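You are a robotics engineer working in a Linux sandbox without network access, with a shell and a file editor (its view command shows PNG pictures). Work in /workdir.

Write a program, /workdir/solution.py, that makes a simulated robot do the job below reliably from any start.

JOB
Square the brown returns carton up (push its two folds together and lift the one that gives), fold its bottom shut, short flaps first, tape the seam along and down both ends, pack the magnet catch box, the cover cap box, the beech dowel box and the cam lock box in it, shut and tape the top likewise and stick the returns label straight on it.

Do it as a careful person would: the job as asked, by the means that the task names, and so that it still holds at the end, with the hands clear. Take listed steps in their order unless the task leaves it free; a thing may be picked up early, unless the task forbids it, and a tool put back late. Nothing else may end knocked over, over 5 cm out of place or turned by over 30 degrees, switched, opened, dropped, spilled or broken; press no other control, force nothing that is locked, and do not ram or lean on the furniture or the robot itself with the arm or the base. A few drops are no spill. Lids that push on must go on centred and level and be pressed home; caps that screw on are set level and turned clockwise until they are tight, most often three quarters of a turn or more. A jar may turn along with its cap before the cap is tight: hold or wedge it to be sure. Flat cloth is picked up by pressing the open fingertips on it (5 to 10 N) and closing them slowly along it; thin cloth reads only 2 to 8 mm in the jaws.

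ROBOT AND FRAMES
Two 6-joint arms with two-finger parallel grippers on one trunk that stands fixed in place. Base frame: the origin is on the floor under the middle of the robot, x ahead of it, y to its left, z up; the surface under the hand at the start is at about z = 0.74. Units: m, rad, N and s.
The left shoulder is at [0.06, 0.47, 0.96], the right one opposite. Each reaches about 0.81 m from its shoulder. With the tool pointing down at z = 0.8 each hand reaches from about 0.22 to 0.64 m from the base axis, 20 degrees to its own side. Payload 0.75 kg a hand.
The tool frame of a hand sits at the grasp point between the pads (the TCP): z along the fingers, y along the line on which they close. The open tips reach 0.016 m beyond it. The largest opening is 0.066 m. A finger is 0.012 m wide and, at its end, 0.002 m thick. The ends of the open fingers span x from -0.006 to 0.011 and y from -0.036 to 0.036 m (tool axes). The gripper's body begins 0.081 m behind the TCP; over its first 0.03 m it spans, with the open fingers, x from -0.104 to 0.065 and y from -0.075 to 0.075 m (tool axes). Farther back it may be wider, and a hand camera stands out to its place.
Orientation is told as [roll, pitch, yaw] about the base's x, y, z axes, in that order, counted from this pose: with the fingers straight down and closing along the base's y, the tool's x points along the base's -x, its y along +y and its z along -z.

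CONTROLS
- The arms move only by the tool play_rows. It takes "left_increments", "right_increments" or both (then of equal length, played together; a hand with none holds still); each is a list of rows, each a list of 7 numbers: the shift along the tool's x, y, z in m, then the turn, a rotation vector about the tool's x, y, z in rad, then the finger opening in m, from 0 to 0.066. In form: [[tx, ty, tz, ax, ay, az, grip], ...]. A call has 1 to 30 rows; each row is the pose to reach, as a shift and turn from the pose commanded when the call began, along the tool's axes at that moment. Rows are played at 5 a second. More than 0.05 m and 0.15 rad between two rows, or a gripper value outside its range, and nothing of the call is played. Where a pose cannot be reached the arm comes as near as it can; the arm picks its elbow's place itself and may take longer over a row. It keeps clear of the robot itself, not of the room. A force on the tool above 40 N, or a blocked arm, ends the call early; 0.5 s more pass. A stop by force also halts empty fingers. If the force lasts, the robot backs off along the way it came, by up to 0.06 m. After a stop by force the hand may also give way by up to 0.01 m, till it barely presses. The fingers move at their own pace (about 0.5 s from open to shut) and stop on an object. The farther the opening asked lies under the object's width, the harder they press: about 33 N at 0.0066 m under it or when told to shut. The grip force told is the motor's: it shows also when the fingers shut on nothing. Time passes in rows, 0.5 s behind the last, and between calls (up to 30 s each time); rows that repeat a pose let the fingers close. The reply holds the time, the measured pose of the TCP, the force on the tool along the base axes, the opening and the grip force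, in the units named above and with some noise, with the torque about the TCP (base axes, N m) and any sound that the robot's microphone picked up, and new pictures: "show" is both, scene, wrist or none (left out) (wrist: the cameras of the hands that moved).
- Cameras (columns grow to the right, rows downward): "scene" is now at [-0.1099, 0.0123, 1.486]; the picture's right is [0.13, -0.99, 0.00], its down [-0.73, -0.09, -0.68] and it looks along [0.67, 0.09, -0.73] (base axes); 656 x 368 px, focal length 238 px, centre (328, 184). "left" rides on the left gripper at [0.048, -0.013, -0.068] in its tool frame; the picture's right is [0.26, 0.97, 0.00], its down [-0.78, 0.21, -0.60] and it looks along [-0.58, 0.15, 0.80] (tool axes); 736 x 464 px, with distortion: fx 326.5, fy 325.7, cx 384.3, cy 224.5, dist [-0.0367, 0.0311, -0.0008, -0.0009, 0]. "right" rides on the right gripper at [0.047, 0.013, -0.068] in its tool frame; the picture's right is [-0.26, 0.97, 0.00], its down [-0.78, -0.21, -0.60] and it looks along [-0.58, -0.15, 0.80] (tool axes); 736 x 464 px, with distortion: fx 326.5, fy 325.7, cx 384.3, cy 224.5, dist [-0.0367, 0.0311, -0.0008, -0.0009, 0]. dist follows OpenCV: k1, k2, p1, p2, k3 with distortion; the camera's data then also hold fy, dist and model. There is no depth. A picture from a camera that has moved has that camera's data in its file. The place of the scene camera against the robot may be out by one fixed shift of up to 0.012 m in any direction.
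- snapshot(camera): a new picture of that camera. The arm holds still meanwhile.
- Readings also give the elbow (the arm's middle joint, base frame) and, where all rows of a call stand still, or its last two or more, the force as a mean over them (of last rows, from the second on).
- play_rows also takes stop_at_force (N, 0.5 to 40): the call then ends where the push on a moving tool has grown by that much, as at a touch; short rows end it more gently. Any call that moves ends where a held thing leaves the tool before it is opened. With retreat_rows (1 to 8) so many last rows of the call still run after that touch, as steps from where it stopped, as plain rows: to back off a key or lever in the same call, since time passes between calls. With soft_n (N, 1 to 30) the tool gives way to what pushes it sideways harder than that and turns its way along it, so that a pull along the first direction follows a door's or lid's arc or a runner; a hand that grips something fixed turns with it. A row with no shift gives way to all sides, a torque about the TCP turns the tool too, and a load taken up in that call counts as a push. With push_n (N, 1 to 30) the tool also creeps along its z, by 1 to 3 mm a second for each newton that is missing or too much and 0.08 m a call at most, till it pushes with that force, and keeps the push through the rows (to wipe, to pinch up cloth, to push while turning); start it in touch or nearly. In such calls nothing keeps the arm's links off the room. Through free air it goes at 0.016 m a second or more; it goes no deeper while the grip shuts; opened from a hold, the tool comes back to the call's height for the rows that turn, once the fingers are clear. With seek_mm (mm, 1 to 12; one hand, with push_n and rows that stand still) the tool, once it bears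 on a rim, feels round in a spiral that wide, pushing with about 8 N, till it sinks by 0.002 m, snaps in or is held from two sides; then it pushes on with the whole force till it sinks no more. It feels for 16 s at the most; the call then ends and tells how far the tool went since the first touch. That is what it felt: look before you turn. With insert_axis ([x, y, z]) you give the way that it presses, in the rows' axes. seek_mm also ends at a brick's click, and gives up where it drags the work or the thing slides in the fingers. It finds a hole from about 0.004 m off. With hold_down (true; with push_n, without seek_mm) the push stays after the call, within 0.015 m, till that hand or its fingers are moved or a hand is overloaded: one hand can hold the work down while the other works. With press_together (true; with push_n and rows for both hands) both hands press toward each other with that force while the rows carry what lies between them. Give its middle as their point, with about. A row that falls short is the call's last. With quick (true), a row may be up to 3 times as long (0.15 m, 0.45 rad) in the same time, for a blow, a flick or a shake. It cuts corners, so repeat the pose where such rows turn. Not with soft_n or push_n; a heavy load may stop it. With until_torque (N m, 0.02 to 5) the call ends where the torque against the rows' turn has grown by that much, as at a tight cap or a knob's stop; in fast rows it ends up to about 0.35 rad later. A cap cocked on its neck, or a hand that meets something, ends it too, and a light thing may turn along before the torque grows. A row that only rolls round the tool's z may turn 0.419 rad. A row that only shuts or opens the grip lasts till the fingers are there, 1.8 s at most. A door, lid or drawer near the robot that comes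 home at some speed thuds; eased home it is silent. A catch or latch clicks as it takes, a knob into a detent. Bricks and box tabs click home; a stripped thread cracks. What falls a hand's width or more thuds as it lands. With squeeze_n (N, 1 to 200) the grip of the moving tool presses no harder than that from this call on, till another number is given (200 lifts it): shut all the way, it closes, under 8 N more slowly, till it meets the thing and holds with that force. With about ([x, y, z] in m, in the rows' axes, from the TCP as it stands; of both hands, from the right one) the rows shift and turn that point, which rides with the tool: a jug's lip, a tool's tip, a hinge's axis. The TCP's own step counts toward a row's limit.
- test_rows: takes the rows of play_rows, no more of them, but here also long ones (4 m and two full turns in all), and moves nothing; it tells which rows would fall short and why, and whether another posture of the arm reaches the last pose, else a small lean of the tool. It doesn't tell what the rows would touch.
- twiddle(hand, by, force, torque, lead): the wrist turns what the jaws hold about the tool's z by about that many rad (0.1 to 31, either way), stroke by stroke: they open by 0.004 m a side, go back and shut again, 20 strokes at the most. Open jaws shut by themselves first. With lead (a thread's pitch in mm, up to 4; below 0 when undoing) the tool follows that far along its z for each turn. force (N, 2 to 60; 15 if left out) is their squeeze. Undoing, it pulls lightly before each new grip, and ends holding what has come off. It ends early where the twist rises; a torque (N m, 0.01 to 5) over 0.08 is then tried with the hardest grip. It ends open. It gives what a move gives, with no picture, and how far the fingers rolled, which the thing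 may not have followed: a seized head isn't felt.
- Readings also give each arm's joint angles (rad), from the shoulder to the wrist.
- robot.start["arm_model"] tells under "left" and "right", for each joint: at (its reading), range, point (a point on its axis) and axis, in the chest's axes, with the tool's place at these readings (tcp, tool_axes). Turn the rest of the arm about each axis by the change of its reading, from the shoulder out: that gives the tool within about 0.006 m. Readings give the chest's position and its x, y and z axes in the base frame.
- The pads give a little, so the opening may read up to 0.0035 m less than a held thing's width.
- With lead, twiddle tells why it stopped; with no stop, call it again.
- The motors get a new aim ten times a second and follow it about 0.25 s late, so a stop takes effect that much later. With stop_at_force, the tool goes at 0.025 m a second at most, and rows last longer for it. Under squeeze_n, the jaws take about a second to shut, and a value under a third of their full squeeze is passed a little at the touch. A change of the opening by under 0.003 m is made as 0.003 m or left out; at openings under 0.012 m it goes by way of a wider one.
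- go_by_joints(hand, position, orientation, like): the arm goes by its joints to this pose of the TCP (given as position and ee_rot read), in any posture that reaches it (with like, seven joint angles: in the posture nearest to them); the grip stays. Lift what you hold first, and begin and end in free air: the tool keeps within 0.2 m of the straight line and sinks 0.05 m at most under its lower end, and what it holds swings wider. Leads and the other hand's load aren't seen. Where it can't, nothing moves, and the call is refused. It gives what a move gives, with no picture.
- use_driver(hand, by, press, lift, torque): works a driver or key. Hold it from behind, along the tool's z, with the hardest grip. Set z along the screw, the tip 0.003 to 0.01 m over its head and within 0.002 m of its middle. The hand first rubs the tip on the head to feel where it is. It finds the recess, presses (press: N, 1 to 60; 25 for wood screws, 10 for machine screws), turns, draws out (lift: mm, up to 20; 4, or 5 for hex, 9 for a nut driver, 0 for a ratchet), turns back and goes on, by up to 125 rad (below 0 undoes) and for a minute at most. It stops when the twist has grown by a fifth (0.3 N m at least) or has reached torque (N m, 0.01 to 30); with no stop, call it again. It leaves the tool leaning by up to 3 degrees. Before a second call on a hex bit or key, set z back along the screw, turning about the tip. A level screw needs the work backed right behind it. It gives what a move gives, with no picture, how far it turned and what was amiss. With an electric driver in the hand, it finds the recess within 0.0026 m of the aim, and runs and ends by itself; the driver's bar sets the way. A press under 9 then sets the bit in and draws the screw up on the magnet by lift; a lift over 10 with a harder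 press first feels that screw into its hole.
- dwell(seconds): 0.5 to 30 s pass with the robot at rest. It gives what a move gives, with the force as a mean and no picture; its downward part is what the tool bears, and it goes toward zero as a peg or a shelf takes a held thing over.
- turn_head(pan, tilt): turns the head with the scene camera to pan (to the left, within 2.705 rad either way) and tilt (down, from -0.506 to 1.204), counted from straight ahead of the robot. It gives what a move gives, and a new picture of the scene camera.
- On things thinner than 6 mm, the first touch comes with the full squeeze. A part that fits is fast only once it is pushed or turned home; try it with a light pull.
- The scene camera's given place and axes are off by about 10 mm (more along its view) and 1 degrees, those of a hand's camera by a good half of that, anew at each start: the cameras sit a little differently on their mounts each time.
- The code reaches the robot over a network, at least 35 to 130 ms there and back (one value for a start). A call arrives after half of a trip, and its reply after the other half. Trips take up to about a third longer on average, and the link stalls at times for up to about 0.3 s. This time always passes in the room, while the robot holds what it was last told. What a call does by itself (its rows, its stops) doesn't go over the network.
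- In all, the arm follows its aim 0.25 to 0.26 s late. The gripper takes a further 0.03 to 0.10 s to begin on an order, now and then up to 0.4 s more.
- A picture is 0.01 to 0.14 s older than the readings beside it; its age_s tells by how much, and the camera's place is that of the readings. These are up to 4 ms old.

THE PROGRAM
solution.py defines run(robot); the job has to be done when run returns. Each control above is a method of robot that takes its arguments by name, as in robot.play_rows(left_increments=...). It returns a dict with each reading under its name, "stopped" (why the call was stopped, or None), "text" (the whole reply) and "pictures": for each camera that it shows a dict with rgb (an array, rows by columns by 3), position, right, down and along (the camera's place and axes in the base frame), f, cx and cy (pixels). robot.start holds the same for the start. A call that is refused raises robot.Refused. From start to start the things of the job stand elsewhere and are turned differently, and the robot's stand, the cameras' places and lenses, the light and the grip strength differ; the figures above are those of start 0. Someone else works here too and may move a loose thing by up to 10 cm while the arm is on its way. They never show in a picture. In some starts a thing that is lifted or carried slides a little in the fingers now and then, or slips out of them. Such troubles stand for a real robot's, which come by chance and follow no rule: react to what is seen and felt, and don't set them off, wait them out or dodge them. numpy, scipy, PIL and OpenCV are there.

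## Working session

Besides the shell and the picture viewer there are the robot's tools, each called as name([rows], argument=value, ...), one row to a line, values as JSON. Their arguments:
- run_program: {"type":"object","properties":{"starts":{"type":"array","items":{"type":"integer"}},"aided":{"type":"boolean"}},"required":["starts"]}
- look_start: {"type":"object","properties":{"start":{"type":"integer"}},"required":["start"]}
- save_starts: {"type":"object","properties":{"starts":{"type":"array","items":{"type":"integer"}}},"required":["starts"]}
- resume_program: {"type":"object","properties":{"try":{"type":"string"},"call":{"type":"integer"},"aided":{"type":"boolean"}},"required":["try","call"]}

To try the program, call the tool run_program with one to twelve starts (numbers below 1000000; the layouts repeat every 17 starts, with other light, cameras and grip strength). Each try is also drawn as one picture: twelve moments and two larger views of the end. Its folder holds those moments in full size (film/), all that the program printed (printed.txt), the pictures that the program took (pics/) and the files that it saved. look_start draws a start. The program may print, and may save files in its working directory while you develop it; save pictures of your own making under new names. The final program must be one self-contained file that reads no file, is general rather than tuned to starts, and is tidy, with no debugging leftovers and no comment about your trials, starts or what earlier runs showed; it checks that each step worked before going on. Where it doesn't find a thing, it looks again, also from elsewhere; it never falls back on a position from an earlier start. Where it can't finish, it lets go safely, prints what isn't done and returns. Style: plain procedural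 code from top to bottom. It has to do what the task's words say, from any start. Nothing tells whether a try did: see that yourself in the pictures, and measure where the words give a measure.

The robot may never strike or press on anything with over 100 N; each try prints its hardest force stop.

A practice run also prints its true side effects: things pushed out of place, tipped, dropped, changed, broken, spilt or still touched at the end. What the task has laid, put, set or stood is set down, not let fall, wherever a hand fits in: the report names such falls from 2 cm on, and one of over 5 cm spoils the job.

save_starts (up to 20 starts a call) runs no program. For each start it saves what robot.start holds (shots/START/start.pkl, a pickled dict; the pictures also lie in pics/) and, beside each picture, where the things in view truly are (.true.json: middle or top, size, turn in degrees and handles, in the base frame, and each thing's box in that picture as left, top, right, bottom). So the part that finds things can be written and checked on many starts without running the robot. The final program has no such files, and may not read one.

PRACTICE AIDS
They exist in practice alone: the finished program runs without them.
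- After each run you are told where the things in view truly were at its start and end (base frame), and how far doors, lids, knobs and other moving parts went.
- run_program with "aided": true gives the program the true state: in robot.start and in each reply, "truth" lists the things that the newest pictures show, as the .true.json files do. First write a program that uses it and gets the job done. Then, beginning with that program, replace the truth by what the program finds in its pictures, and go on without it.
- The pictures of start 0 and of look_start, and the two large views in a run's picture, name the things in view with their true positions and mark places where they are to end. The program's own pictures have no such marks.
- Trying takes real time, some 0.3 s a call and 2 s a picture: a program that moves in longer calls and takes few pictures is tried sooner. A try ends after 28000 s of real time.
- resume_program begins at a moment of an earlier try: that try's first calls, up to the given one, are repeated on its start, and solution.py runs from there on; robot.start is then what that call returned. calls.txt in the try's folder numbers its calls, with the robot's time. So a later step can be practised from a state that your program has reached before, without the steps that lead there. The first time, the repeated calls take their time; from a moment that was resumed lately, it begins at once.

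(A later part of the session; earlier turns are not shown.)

```bash
cd /workdir; ls; wc -l src/*.py dev/*.py
```

```text
dev
pics
runs
shots
solution.py
src
start0
   352 src/a_core.py
   249 src/b_see.py
   165 src/c_room.py
   138 src/d_find.py
   123 src/dev_tools.py
   243 src/e_fold.py
    93 src/f_flaps.py
   216 src/g_tape.py
   115 src/h_pack.py
    16 dev/build.py
    27 dev/camerr.py
    29 dev/carton_see.py
    29 dev/ctl.py
    24 dev/e1.py
    36 dev/e2.py
    28 dev/e3.py
    25 dev/e4.py
    33 dev/e5.py
    17 dev/e6.py
    29 dev/err2.py
    41 dev/err3.py
    48 dev/errmodel.py
    13 dev/fake.py
    35 dev/fitlag.py
    26 dev/geo.py
    17 dev/kin.py
    29 dev/kp.py
    29 dev/lay.py
    11 dev/lib.py
   170 dev/lib0.py
    22 dev/mont.py
    59 dev/pnp.py
    23 dev/reach.py
     6 dev/t1.py
    13 dev/t10.py
    11 dev/t11.py
     4 dev/t12.py
     6 dev/t2.py
     8 dev/t3.py
    15 dev/t4.py
     5 dev/t5.py
    27 dev/t6.py
    14 dev/t7.py
    17 dev/t8.py
    18 dev/t9.py
    16 dev/t_cal.py
     9 dev/w1.py
    27 dev/w2.py
    14 dev/w3.py
     6 dev/x1.py
    35 dev/x2.py
    33 dev/x3.py
    45 dev/x4.py
    20 dev/x5.py
    42 dev/x6.py
    29 dev/x7.py
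    17 dev/x8.py
     8 dev/y1.py
    19 dev/y2.py
     7 dev/y3.py
    40 dev/y4.py
    21 dev/y5.py
    26 dev/y6.py
    19 dev/y7.py
    20 dev/z1.py
    22 dev/z2.py
    45 dev/z3.py
    27 dev/z4.py
    24 dev/z5.py
    18 dev/z6.py
    15 dev/z7.py
  3258 total
```

```bash
cd /workdir; cat src/a_core.py src/c_room.py
```

```text
"""Squares up, packs, tapes and labels the returns carton with two arms.

Poses are 4 x 4 matrices in the base frame; lengths are in metres and angles in degrees, joint angles in radians.
"""
import math
from types import SimpleNamespace

import cv2
import numpy as np
from scipy.ndimage import map_coordinates
from scipy.spatial.transform import Rotation

X, Y, Z = np.eye(3)
TABLE = 0.74


class Trouble(Exception):
    """A step could not be done."""


# ---------------------------------------------------------------- geometry

def vec(*values):
    return np.array(values, float)


def unit(v):
    return np.asarray(v, float) / np.linalg.norm(v)


def pose(position, axes=np.eye(3)):
    T = np.eye(4)
    T[:3, :3], T[:3, 3] = axes, position
    return T


def shift(x=0.0, y=0.0, z=0.0):
    return pose((x, y, z))


def spin(axis, degrees):
    return pose((0, 0, 0), cv2.Rodrigues(unit(axis) * math.radians(degrees))[0])


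def nudge(twist):
    """The pose of a shift and a rotation vector, given as six numbers."""
    return pose(twist[:3], cv2.Rodrigues(np.array(twist[3:6], float))[0])


def twist_of(T):
    return np.r_[T[:3, 3], Rotation.from_matrix(T[:3, :3]).as_rotvec()]


def inverse(T):
    return pose(-T[:3, :3].T @ T[:3, 3], T[:3, :3].T)


def put(T, points):
    return np.asarray(points, float) @ T[:3, :3].T + T[:3, 3]


def blend(A, B, part):
    return A @ nudge(twist_of(inverse(A) @ B) * part)


def on_table(x, y, yaw):
    return shift(x, y, TABLE) @ spin(Z, yaw)


def yaw_of(T):
    return math.degrees(math.atan2(T[1, 0], T[0, 0]))


def wrap(degrees, period=360.0):
    return (degrees + period / 2) % period - period / 2


def solve(misfit, sizes, tolerance, rounds=1, guess=0.0):
    """The unknowns, of about these sizes, that make the misfits least, and the weights of that finding.

    Misfits well over the tolerance count little.
    """
    x = np.zeros(len(sizes)) + np.divide(guess, sizes)
    for _ in range(rounds):
        here = misfit(x * sizes)
        slope = np.column_stack([(misfit((x + step) * sizes) - here) / 1e-3 for step in 1e-3 * np.eye(len(x))])
        change = np.zeros(len(x))
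        for ease in (4, 2, 1, 1, 1, 1):
            trust = 1 / (1 + ((here + slope @ change) / (ease * tolerance)) ** 2)
            weights = slope.T @ (slope * trust[:, None]) + np.eye(len(x))
            change = -np.linalg.solve(weights, slope.T @ (trust * here) + x)
        x += change
    return x * sizes, weights / np.outer(sizes, sizes)


# ---------------------------------------------------------------- the arms

UPPER_ARM = vec(0.0595, 0.0, 0.3)
FOREARM, HAND, TIP = 0.3, 0.2, 0.016
OPEN = 0.066
JOINT_LOW = vec(-3.054, -1.815, 0.035, -3.054, -1.832, -3.054)
JOINT_HIGH = vec(3.054, 1.221, 3.106, 3.054, 2.199, 3.054)
STIFFNESS = vec(155.0, 115.0, 220.0, 85.0, 85.0, 11.5)
DOWN = spin(Y, 180)


def new_arm(name, side):
    return SimpleNamespace(name=name, side=side, shoulder=vec(0.06, 0.47 * side, 0.96), error=np.zeros(15),
                           grip=OPEN, push=np.zeros(3), load=(0.0, np.zeros(3)), drag=np.zeros(6), trim=np.zeros(6),
                           held=np.zeros((0, 3)), point=np.zeros(3))


LEFT, RIGHT = new_arm("left", 1), new_arm("right", -1)
ARMS = (LEFT, RIGHT)
JOB = SimpleNamespace(robot=None, blocks={}, heard="")


def chain(arm, q):
    """A point on each joint's axis, the axes, and the tool's pose as the motors would read it at joint angles q."""
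    R, p = np.eye(3), arm.shoulder
    points, axes = [], []
    for joint, link in enumerate((0 * Z, UPPER_ARM, FOREARM * Z, 0 * Z, 0 * Z, HAND * Z)):
        axis = Y if joint in (1, 2, 4) else -arm.side * Z
        points.append(p)
        axes.append(R @ axis)
        R = R @ cv2.Rodrigues(axis * q[joint])[0]
        p = p + R @ link
    return np.array(points), np.array(axes), pose(p, R)


def tool_at(arm, q, error=None):
    """Where the tool truly is at readings q. The error holds six joint offsets, a shoulder shift and a camera twist."""
    error = arm.error if error is None else error
    return pose(error[6:9]) @ chain(arm, q + error[:6])[2]


def postures(arm, T):
    """The readings, for both ways of bending the wrist, at which the tool truly has pose T."""
    wrist = T[:3, 3] - HAND * T[:3, 2] - arm.shoulder - arm.error[6:9]
    upper, crook = np.linalg.norm(UPPER_ARM), math.atan2(UPPER_ARM[0], UPPER_ARM[2])
    cosine = (wrist @ wrist - upper ** 2 - FOREARM ** 2) / (2 * upper * FOREARM)
    if abs(cosine) > 1:
        return []
    waist, bend = math.atan2(wrist[1], wrist[0]), math.acos(cosine)
    lean = (math.atan2(math.hypot(wrist[0], wrist[1]), wrist[2])
            - math.atan2(FOREARM * math.sin(bend), upper + FOREARM * math.cos(bend)))
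    M = (cv2.Rodrigues(Z * waist)[0] @ cv2.Rodrigues(Y * (lean + bend))[0]).T @ T[:3, :3]
    found = []
    for way in (1, -1):
        roll, twirl = math.atan2(way * M[1, 2], way * M[0, 2]), math.atan2(way * M[2, 1], -way * M[2, 0])
        pitch = way * math.acos(np.clip(M[2, 2], -1, 1))
        found.append(vec(-arm.side * waist, lean - crook, bend + crook, -arm.side * roll, pitch, -arm.side * twirl)
                     - arm.error[:6])
    return found


def leeway(q):
    """How far the joints are from their limits and the elbow from being stretched."""
    return min(np.min(q - JOINT_LOW), np.min(JOINT_HIGH - q), q[2] - 0.35)


def posture_near(arm, T, near):
    found = postures(arm, T)
    return min(found, key=lambda q: np.abs(q - near).sum()) if found else None


def best_posture(arm, poses):
    """The leeway and the first posture of the best way to pass through the poses without flipping the wrist."""
    best = (-math.inf, None)
    for first in postures(arm, poses[0]):
        q, room = first, leeway(first)
        for T in poses[1:]:
            following = posture_near(arm, T, q)
            if following is None or np.abs(following - q).max() > 2.0:
                room = -math.inf
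                break
            q, room = following, min(room, leeway(following))
        if min(room, 0.3) > min(best[0], 0.3):
            best = (room, first)
    return best


def lag(arm, q):
    """By how much the command has to lead readings q against gravity, joint friction and the wanted push."""
    points, axes, T = chain(arm, q)
    shoulder, elbow, wrist = points[0], points[2], points[3]
    masses = ((1, 0.8, 0.2 * shoulder + 0.8 * elbow), (2, 0.8, 0.4 * elbow + 0.6 * wrist),
              (4, 0.75, wrist + 0.07 * T[:3, 2]), (5, 0.1, put(T, (-0.08, 0, -0.125))))

    def torque(force, point):
        return np.sum(axes * np.cross(point - points, force), axis=1)

    weight = sum(torque(-9.8 * mass * Z, point)[1] for _, mass, point in masses)
    sag = vec(0, -0.0035 - 0.00275 * weight, -0.0055, 0, 0, 0)
    effort = torque(arm.push, put(T, arm.point)) + torque(9.8 * arm.load[0] * Z, put(T, arm.load[1]))
    friction = vec(0.003, 0.0075 + 0.0017 * abs(weight + effort[1]), 0.0085, 0.004, 0.0045, 0.004)
    return sag + 0.9 * friction * arm.drag + effort / STIFFNESS + arm.trim


def take(reply):
    """Notes the readings of a reply."""
    for arm in ARMS:
        arm.q = np.delete(np.array(reply[arm.name + "_joint angles"], float), 2)
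        arm.pose = tool_at(arm, arm.q)
        arm.force = np.array(reply[arm.name + "_force"], float)
        arm.torque = np.array(reply[arm.name + "_torque"], float)  #D
        arm.width = reply[arm.name + "_gripper_width"]
    return reply


def rest_where_it_is(arm):
    arm.trim, arm.drag, arm.push = np.zeros(6), np.zeros(6), np.zeros(3)
    arm.aim, arm.goal, arm.sent = arm.q, arm.pose, chain(arm, arm.q + lag(arm, arm.q))[2]


def commands_for(arm, poses, push):
    """The commanded poses that bring the tool through the poses, while its push changes evenly to the given one."""
    commands, first_push = [], arm.push
    for count, T in enumerate(poses, 1):
        q = posture_near(arm, T, arm.aim)
        if q is None or leeway(q) < 0 or np.abs(q - arm.aim).max() > 1.0:
            raise Trouble(f"the {arm.name} arm cannot reach {T[:3, 3].round(3)}")
        arm.drag = np.clip(arm.drag + (q - arm.aim) / 0.0015, -1, 1)
        arm.trim = arm.trim * np.exp(-np.abs(q - arm.aim).max() / 0.3)
        arm.push = first_push + (push - first_push) * count / len(poses)
        arm.aim, arm.goal = q, T
        commands.append(chain(arm, q + lag(arm, q))[2])
    return commands


def send(arms, tracks, **options):
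    """Plays one list of commanded poses for each arm, with rows put in where a step is too long."""
    rows, last = [], [arm.sent for arm in arms]
    for row in zip(*tracks):
        steps = [twist_of(inverse(A) @ B) for A, B in zip(last, row)]
        parts = max(int(max(np.linalg.norm(s[:3]) / 0.048, np.linalg.norm(s[3:]) / 0.145)) + 1 for s in steps)
        rows += [[blend(A, B, k / parts) for A, B in zip(last, row)] for k in range(1, parts + 1)]
        last = row
    for first in range(0, len(rows), 30):
        batch = rows[first:first + 30]
        increments = {arm.name + "_increments": [[*map(float, twist_of(inverse(arm.sent) @ row[k])), float(arm.grip)]
                                                 for row in batch] for k, arm in enumerate(arms)}
        reply = take(JOB.robot.play_rows(**increments, **options))
        for arm, T in zip(arms, batch[-1]):
            arm.sent = T
        JOB.heard += reply["text"].partition("heard:")[2].partition("\n")[0]
        trace(arms, reply)  #D
        if reply["stopped"] or "out of reach" in reply["text"]:
            for arm in arms:
                rest_where_it_is(arm)
            raise Trouble(reply["stopped"] or "a pose is out of reach")


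def glide(*legs, speed=0.12, **options):
    """Moves the arms together. Each leg is (arm, poses) or (arm, poses, push), with equally many poses."""
    arms = [leg[0] for leg in legs]
    tracks, last = [[] for _ in legs], [arm.goal for arm in arms]
    for row in zip(*(leg[1] for leg in legs)):
        steps = [twist_of(inverse(A) @ B) for A, B in zip(last, row)]
        length = max(max(np.linalg.norm(s[:3]), 0.2 * np.linalg.norm(s[3:])) for s in steps)
        parts = max(1, math.ceil(length / (0.2 * speed) - 0.01))
        for track, A, B in zip(tracks, last, row):
            track += [blend(A, B, k / parts) for k in range(1, parts + 1)]
        last = row
    pushes = [leg[2] if len(leg) > 2 else leg[0].push for leg in legs]
    send(arms, [commands_for(*each) for each in zip(arms, tracks, pushes)], **options)


def move(arm, *poses, speed=0.12, push=None, **options):
    glide((arm, poses, arm.push if push is None else push), speed=speed, **options)


def set_grip(arm, opening, **options):
    arm.grip = opening
    send([arm], [[arm.sent]], **options)


def miss(arm):
    """From the tool's goal to where it is."""
    return arm.pose[:3, 3] - arm.goal[:3, 3]


def settle(*arms, within=0.001):
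    """Trims the commands of arms in free air until their tools are at their goals."""
    for _ in range(3):
        off = [arm for arm in arms if np.linalg.norm(miss(arm)) > within or np.abs(arm.aim - arm.q).max() > 0.012]
        if not off:
            return
        for arm in off:
            wanting = arm.aim - arm.q
            arm.drag = np.where(np.abs(wanting) > 0.0012, np.sign(wanting), arm.drag)
            arm.trim = arm.trim + np.where(np.abs(wanting) > 0.0012, 0.6 * wanting, 0)
        glide(*((arm, [arm.goal]) for arm in off))


def joint_path(stops, step):
    """Postures by way of the stops. The two roll joints stand still while the wrist is nearly straight."""
    way = [stops[0]]
    for start, goal in zip(stops, stops[1:]):
        first, last = (np.r_[q[:4], math.copysign(max(abs(q[4]), 0.3), q[4]), q[5]] for q in (start, goal))
        way.append(first)
        if first[4] * last[4] < 0:
            crossing = [first + (last - first) * (first[4] - bend) / (first[4] - last[4])
                        for bend in np.sign(first[4]) * vec(0.3, -0.3)]
            way += [np.where(np.isin(range(6), (3, 5)), np.mean(crossing, axis=0), q) for q in crossing]
        way += [last, goal]
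    return np.concatenate([np.linspace(A, B, 2 + int(np.abs(B - A).max() / step))[1:] for A, B in zip(way, way[1:])])


def follow(arm, stops):
    """Goes by way of postures, which may flip the wrist, and waits a little at each so as not to cut the corner."""
    arm.trim, arm.push, commands = np.zeros(6), np.zeros(3), []
    for stop in stops:
        commands += commands[-1:]
        path = joint_path([arm.aim, stop], 0.015)
        tools, last = [chain(arm, q)[2] for q in path], chain(arm, arm.aim)[2]
        for k, q in enumerate(path):
            following = min(k + 1, len(path) - 1)
            step = twist_of(inverse(last) @ tools[following])
            if following == k or max(np.linalg.norm(step[:3]) / 0.045, np.linalg.norm(step[3:]) / 0.135,
                                     np.abs(path[following] - arm.aim).max() / 0.18) > 1:
                arm.drag = np.clip(arm.drag + (q - arm.aim) / 0.0015, -1, 1)
                arm.aim, last = q, tools[k]
                commands.append(chain(arm, q + lag(arm, q))[2])
    arm.goal = tool_at(arm, arm.aim)
    send([arm], [commands])
    if np.abs(arm.q - arm.aim).max() > 0.25:
        log("    WRONG BRANCH", arm.q.round(2), arm.aim.round(2))  #D
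        go_by_joints(arm, arm.aim)


def go_by_joints(arm, q):
    """Lets the robot find its own way to a posture, after which the commanded pose is known exactly."""
    command = chain(arm, q + lag(arm, q))[2]
    angles = Rotation.from_matrix(command[:3, :3] @ DOWN[:3, :3].T).as_euler("xyz")
    try:
        reply = take(JOB.robot.go_by_joints(hand=arm.name, position=command[:3, 3].tolist(), orientation=angles.tolist(),
                                            like=np.insert(q, 2, 0.0).tolist()))
    except JOB.robot.Refused:
        reply = {"stopped": "refused"}
    arm.aim, arm.goal, arm.sent = q, tool_at(arm, q), command
    if reply["stopped"]:
        rest_where_it_is(arm)
        raise Trouble(f"the {arm.name} arm did not get to {command[:3, 3].round(3)}")


def fingers(tips, heading, lean, roll=0.0):
    """The pose with the fingertips at a place, leaning from straight down toward a heading.

    With no roll the fingers are side by side and the small camera is under them.
    """
    return pose(tips) @ spin(Z, heading) @ spin(Y, -lean) @ DOWN @ spin(Z, roll) @ shift(z=-TIP)

# ---------------------------------------------------------------- room to move

def block(frame, low, high):
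    """A box between two corners given in a frame."""
    low, high = np.asarray(low, float), np.asarray(high, float)
    return inverse(frame @ pose((low + high) / 2)), np.abs(high - low) / 2


def corners(low, high, count=2):
    return np.stack(np.meshgrid(*np.linspace(low, high, count).T, indexing="ij"), -1).reshape(-1, 3)


def distance(points, blocks):
    """From each point to the nearest of the blocks; negative inside."""
    nearest = np.full(len(points), np.inf)
    for frame, half in blocks:
        beyond = np.abs(put(frame, points)) - half
        nearest = np.minimum(nearest, np.linalg.norm(np.maximum(beyond, 0), axis=1) + np.minimum(beyond.max(axis=1), 0))
    return nearest


# The rail, the motor, the wrist and the two cameras, in the tool's frame.
HAND_PARTS = [((-0.022, -0.075, -0.105), (0.022, 0.075, -0.081)), ((-0.03, -0.03, -0.14), (0.03, 0.03, -0.105)),
              ((-0.03, -0.03, -0.23), (0.03, 0.03, -0.14)), ((-0.104, -0.025, -0.145), (-0.03, 0.025, -0.105)),
              ((0.03, -0.03, -0.095), (0.065, 0.03, -0.07))]
HAND_POINTS = np.concatenate([corners(low, high, 3) for low, high in HAND_PARTS])
PLATFORM = block(np.eye(4), (-1.0, -2.0, 0.0), (0.195, 2.0, 0.81))
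FURNITURE = [PLATFORM, block(np.eye(4), (0.0, -2.0, 0.0), (2.0, 2.0, TABLE)),
             block(np.eye(4), (0.67, -0.3, 0.0), (1.0, 0.3, 1.05)), block(np.eye(4), (-1.0, -0.2, 0.0), (-0.04, 0.2, 2.0))]


def finger_points(opening):
    return np.concatenate([corners((-wide, -opening / 2 - thick, z), (wide, opening / 2 + thick, z))[::2]
                           for z, wide, thick in ((TIP, 0.006, 0.002), (-0.02, 0.017, 0.018), (-0.055, 0.027, 0.033))])


def arm_points(arm, q):
    """Points round the hand's body and the forearm, without the fingers."""
    joints, _, T = chain(arm, q + arm.error[:6])
    bone = np.linspace(joints[2], joints[3], 7)
    return np.concatenate([put(T, HAND_POINTS), (bone[:, None] + 0.035 * np.r_[np.eye(3), -np.eye(3)]).reshape(-1, 3)])


def hand_blocks(T):
    return [block(T, low, high) for low, high in HAND_PARTS]


def obstacles(*besides):
    return FURNITURE + [each for name, blocks in JOB.blocks.items() if name not in besides for each in blocks]


def merit(arm, poses, blocks, first=None):
    """How well the arm can pass through the poses, from 1 (with ease) to under 0 (not at all), and its first posture."""
    best = (-math.inf, None)
    for start in postures(arm, poses[0]) if first is None else [first]:
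        q, worst = start, 1.0
        for T in poses:
            before, q = q, posture_near(arm, T, q)
            if q is None or np.abs(q - before).max() > 1.2:
                worst = -math.inf
                break
            worst = min(worst, (leeway(q) - 0.03) / 0.3, (abs(q[4] + arm.error[4]) - 0.08) / 0.25)
            if worst > -1:
                as_read = put(chain(arm, q)[2], HAND_POINTS)
                worst = min(worst, (distance(arm_points(arm, q), blocks).min() - 0.003) / 0.025,
                            (distance(as_read, [PLATFORM]).min() - 0.02) / 0.02)
        best = max(best, (worst, start), key=lambda each: each[0])
    return best


def best_plan(arm, plans, blocks):
    """The merit, the plan (a list of poses) and the first posture of the best of the plans. Early ones are preferred."""
    best = (-math.inf, None, None)
    for plan in plans:
        score, posture = merit(arm, plan, blocks)
        if score > best[0] + 0.1 * (best[0] > 0):
            best = (score, plan, posture)
        if best[0] > 0.85:
            break
    return best


def choose(arm, plans, blocks, what):
    score, plan, posture = best_plan(arm, plans, blocks)
    log("   choose", arm.name, what, round(score, 2), [p is plan for p in plans].index(True) if plan else None)  #D
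    if score <= 0:
        raise Trouble(f"the {arm.name} arm finds no way to {what}")
    return plan, posture


def raised(T, height):
    return shift(z=height) @ T


def arm_blocks(arm):
    """Blocks round an arm's hand, its forearm and what it holds."""
    joints, axes, T = chain(arm, arm.q + arm.error[:6])
    along = unit(joints[3] - joints[2])
    forearm = pose(joints[2], np.column_stack([np.cross(axes[2], along), axes[2], along]))
    blocks = hand_blocks(T) + [block(forearm, (-0.035, -0.035, 0), (0.035, 0.035, FOREARM))]
    return blocks + ([block(T, arm.held.min(axis=0), arm.held.max(axis=0))] if len(arm.held) else [])


def clearance(arm, q, blocks):
    reaching = put(tool_at(arm, q), np.r_[finger_points(max(arm.grip, arm.width)), arm.held])
    return distance(np.r_[arm_points(arm, q), reaching], blocks).min()


def ways_out(arm, q):
    """A posture, and postures that have the tool higher or farther back."""
    T = tool_at(arm, q)
    inward = unit((arm.shoulder - T[:3, 3]) * (1, 1, 0))
    found = [posture_near(arm, pose(up * Z + back * inward) @ T @ shift(z=-behind), q)
             for up, back, behind in ((0.06, 0, 0), (0, 0, 0.07), (0.13, 0.02, 0), (0.07, 0, 0.07), (0.2, 0.06, 0))]
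    found += [q - by * np.eye(6)[1] for by in (0.25, 0.5, 0.8)]
    return [q] + [each for each in found if each is not None and leeway(each) > 0.03]


def route(arm, goal):
    """The shortest list of postures that leads to the goal clear of everything."""
    blocks, start, known = obstacles() + arm_blocks(RIGHT if arm is LEFT else LEFT), arm.q, {}
    ends = [(clearance(arm, q, blocks), q) for q in (start, goal)]

    def spare(first, last):
        if (id(first), id(last)) not in known:
            known[id(first), id(last)] = min(
                clearance(arm, q, blocks) - min(0.03, *(room + 0.04 * np.abs(q - end).max() for room, end in ends))
                for q in joint_path([first, last], 0.1))
        return known[id(first), id(last)]

    outs, ins = ways_out(arm, start), ways_out(arm, goal)
    ways = [[start, first, last, goal] for first in outs for last in ins]
    best = (-math.inf, None)
    for way in sorted(ways, key=lambda way: np.linalg.norm(np.diff(way, axis=0) * (2, 2, 1.5, 1, 1, 0.5), axis=1).sum()):
        least = min(spare(*way[:2]), spare(*way[2:]))
        if least > best[0]:
            best = max(best, (min(least, spare(*way[1:3])), way), key=lambda each: each[0])
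        if best[0] > -0.003:
            break
    stops = [q for before, q in zip(best[1], best[1][1:]) if q is not before]
    if len(stops) > 1 or best[0] < -0.003: log("    route", len(stops), round(best[0], 3), np.round([e[0] for e in ends], 3))  #D
    if best[0] < -0.018:
        raise Trouble(f"the {arm.name} arm finds no free way")
    return stops


def swing(arm, T, posture=None):
    """Goes to a pose through free air."""
    q = best_posture(arm, [T])[1] if posture is None else posture
    if q is None or leeway(q) < 0:
        raise Trouble(f"the {arm.name} arm cannot reach {T[:3, 3].round(3)}")
    follow(arm, route(arm, q))


def parked(arm):
    return fingers((0.27, 0.42 * arm.side, 1.06), -20 * arm.side, 20)


def park(*arms):
    """Takes the arms out of the scene camera's view."""
    for arm in arms:
        if np.linalg.norm(twist_of(inverse(parked(arm)) @ arm.goal)) > 0.02:
            swing(arm, parked(arm))
            go_by_joints(arm, arm.aim)
```

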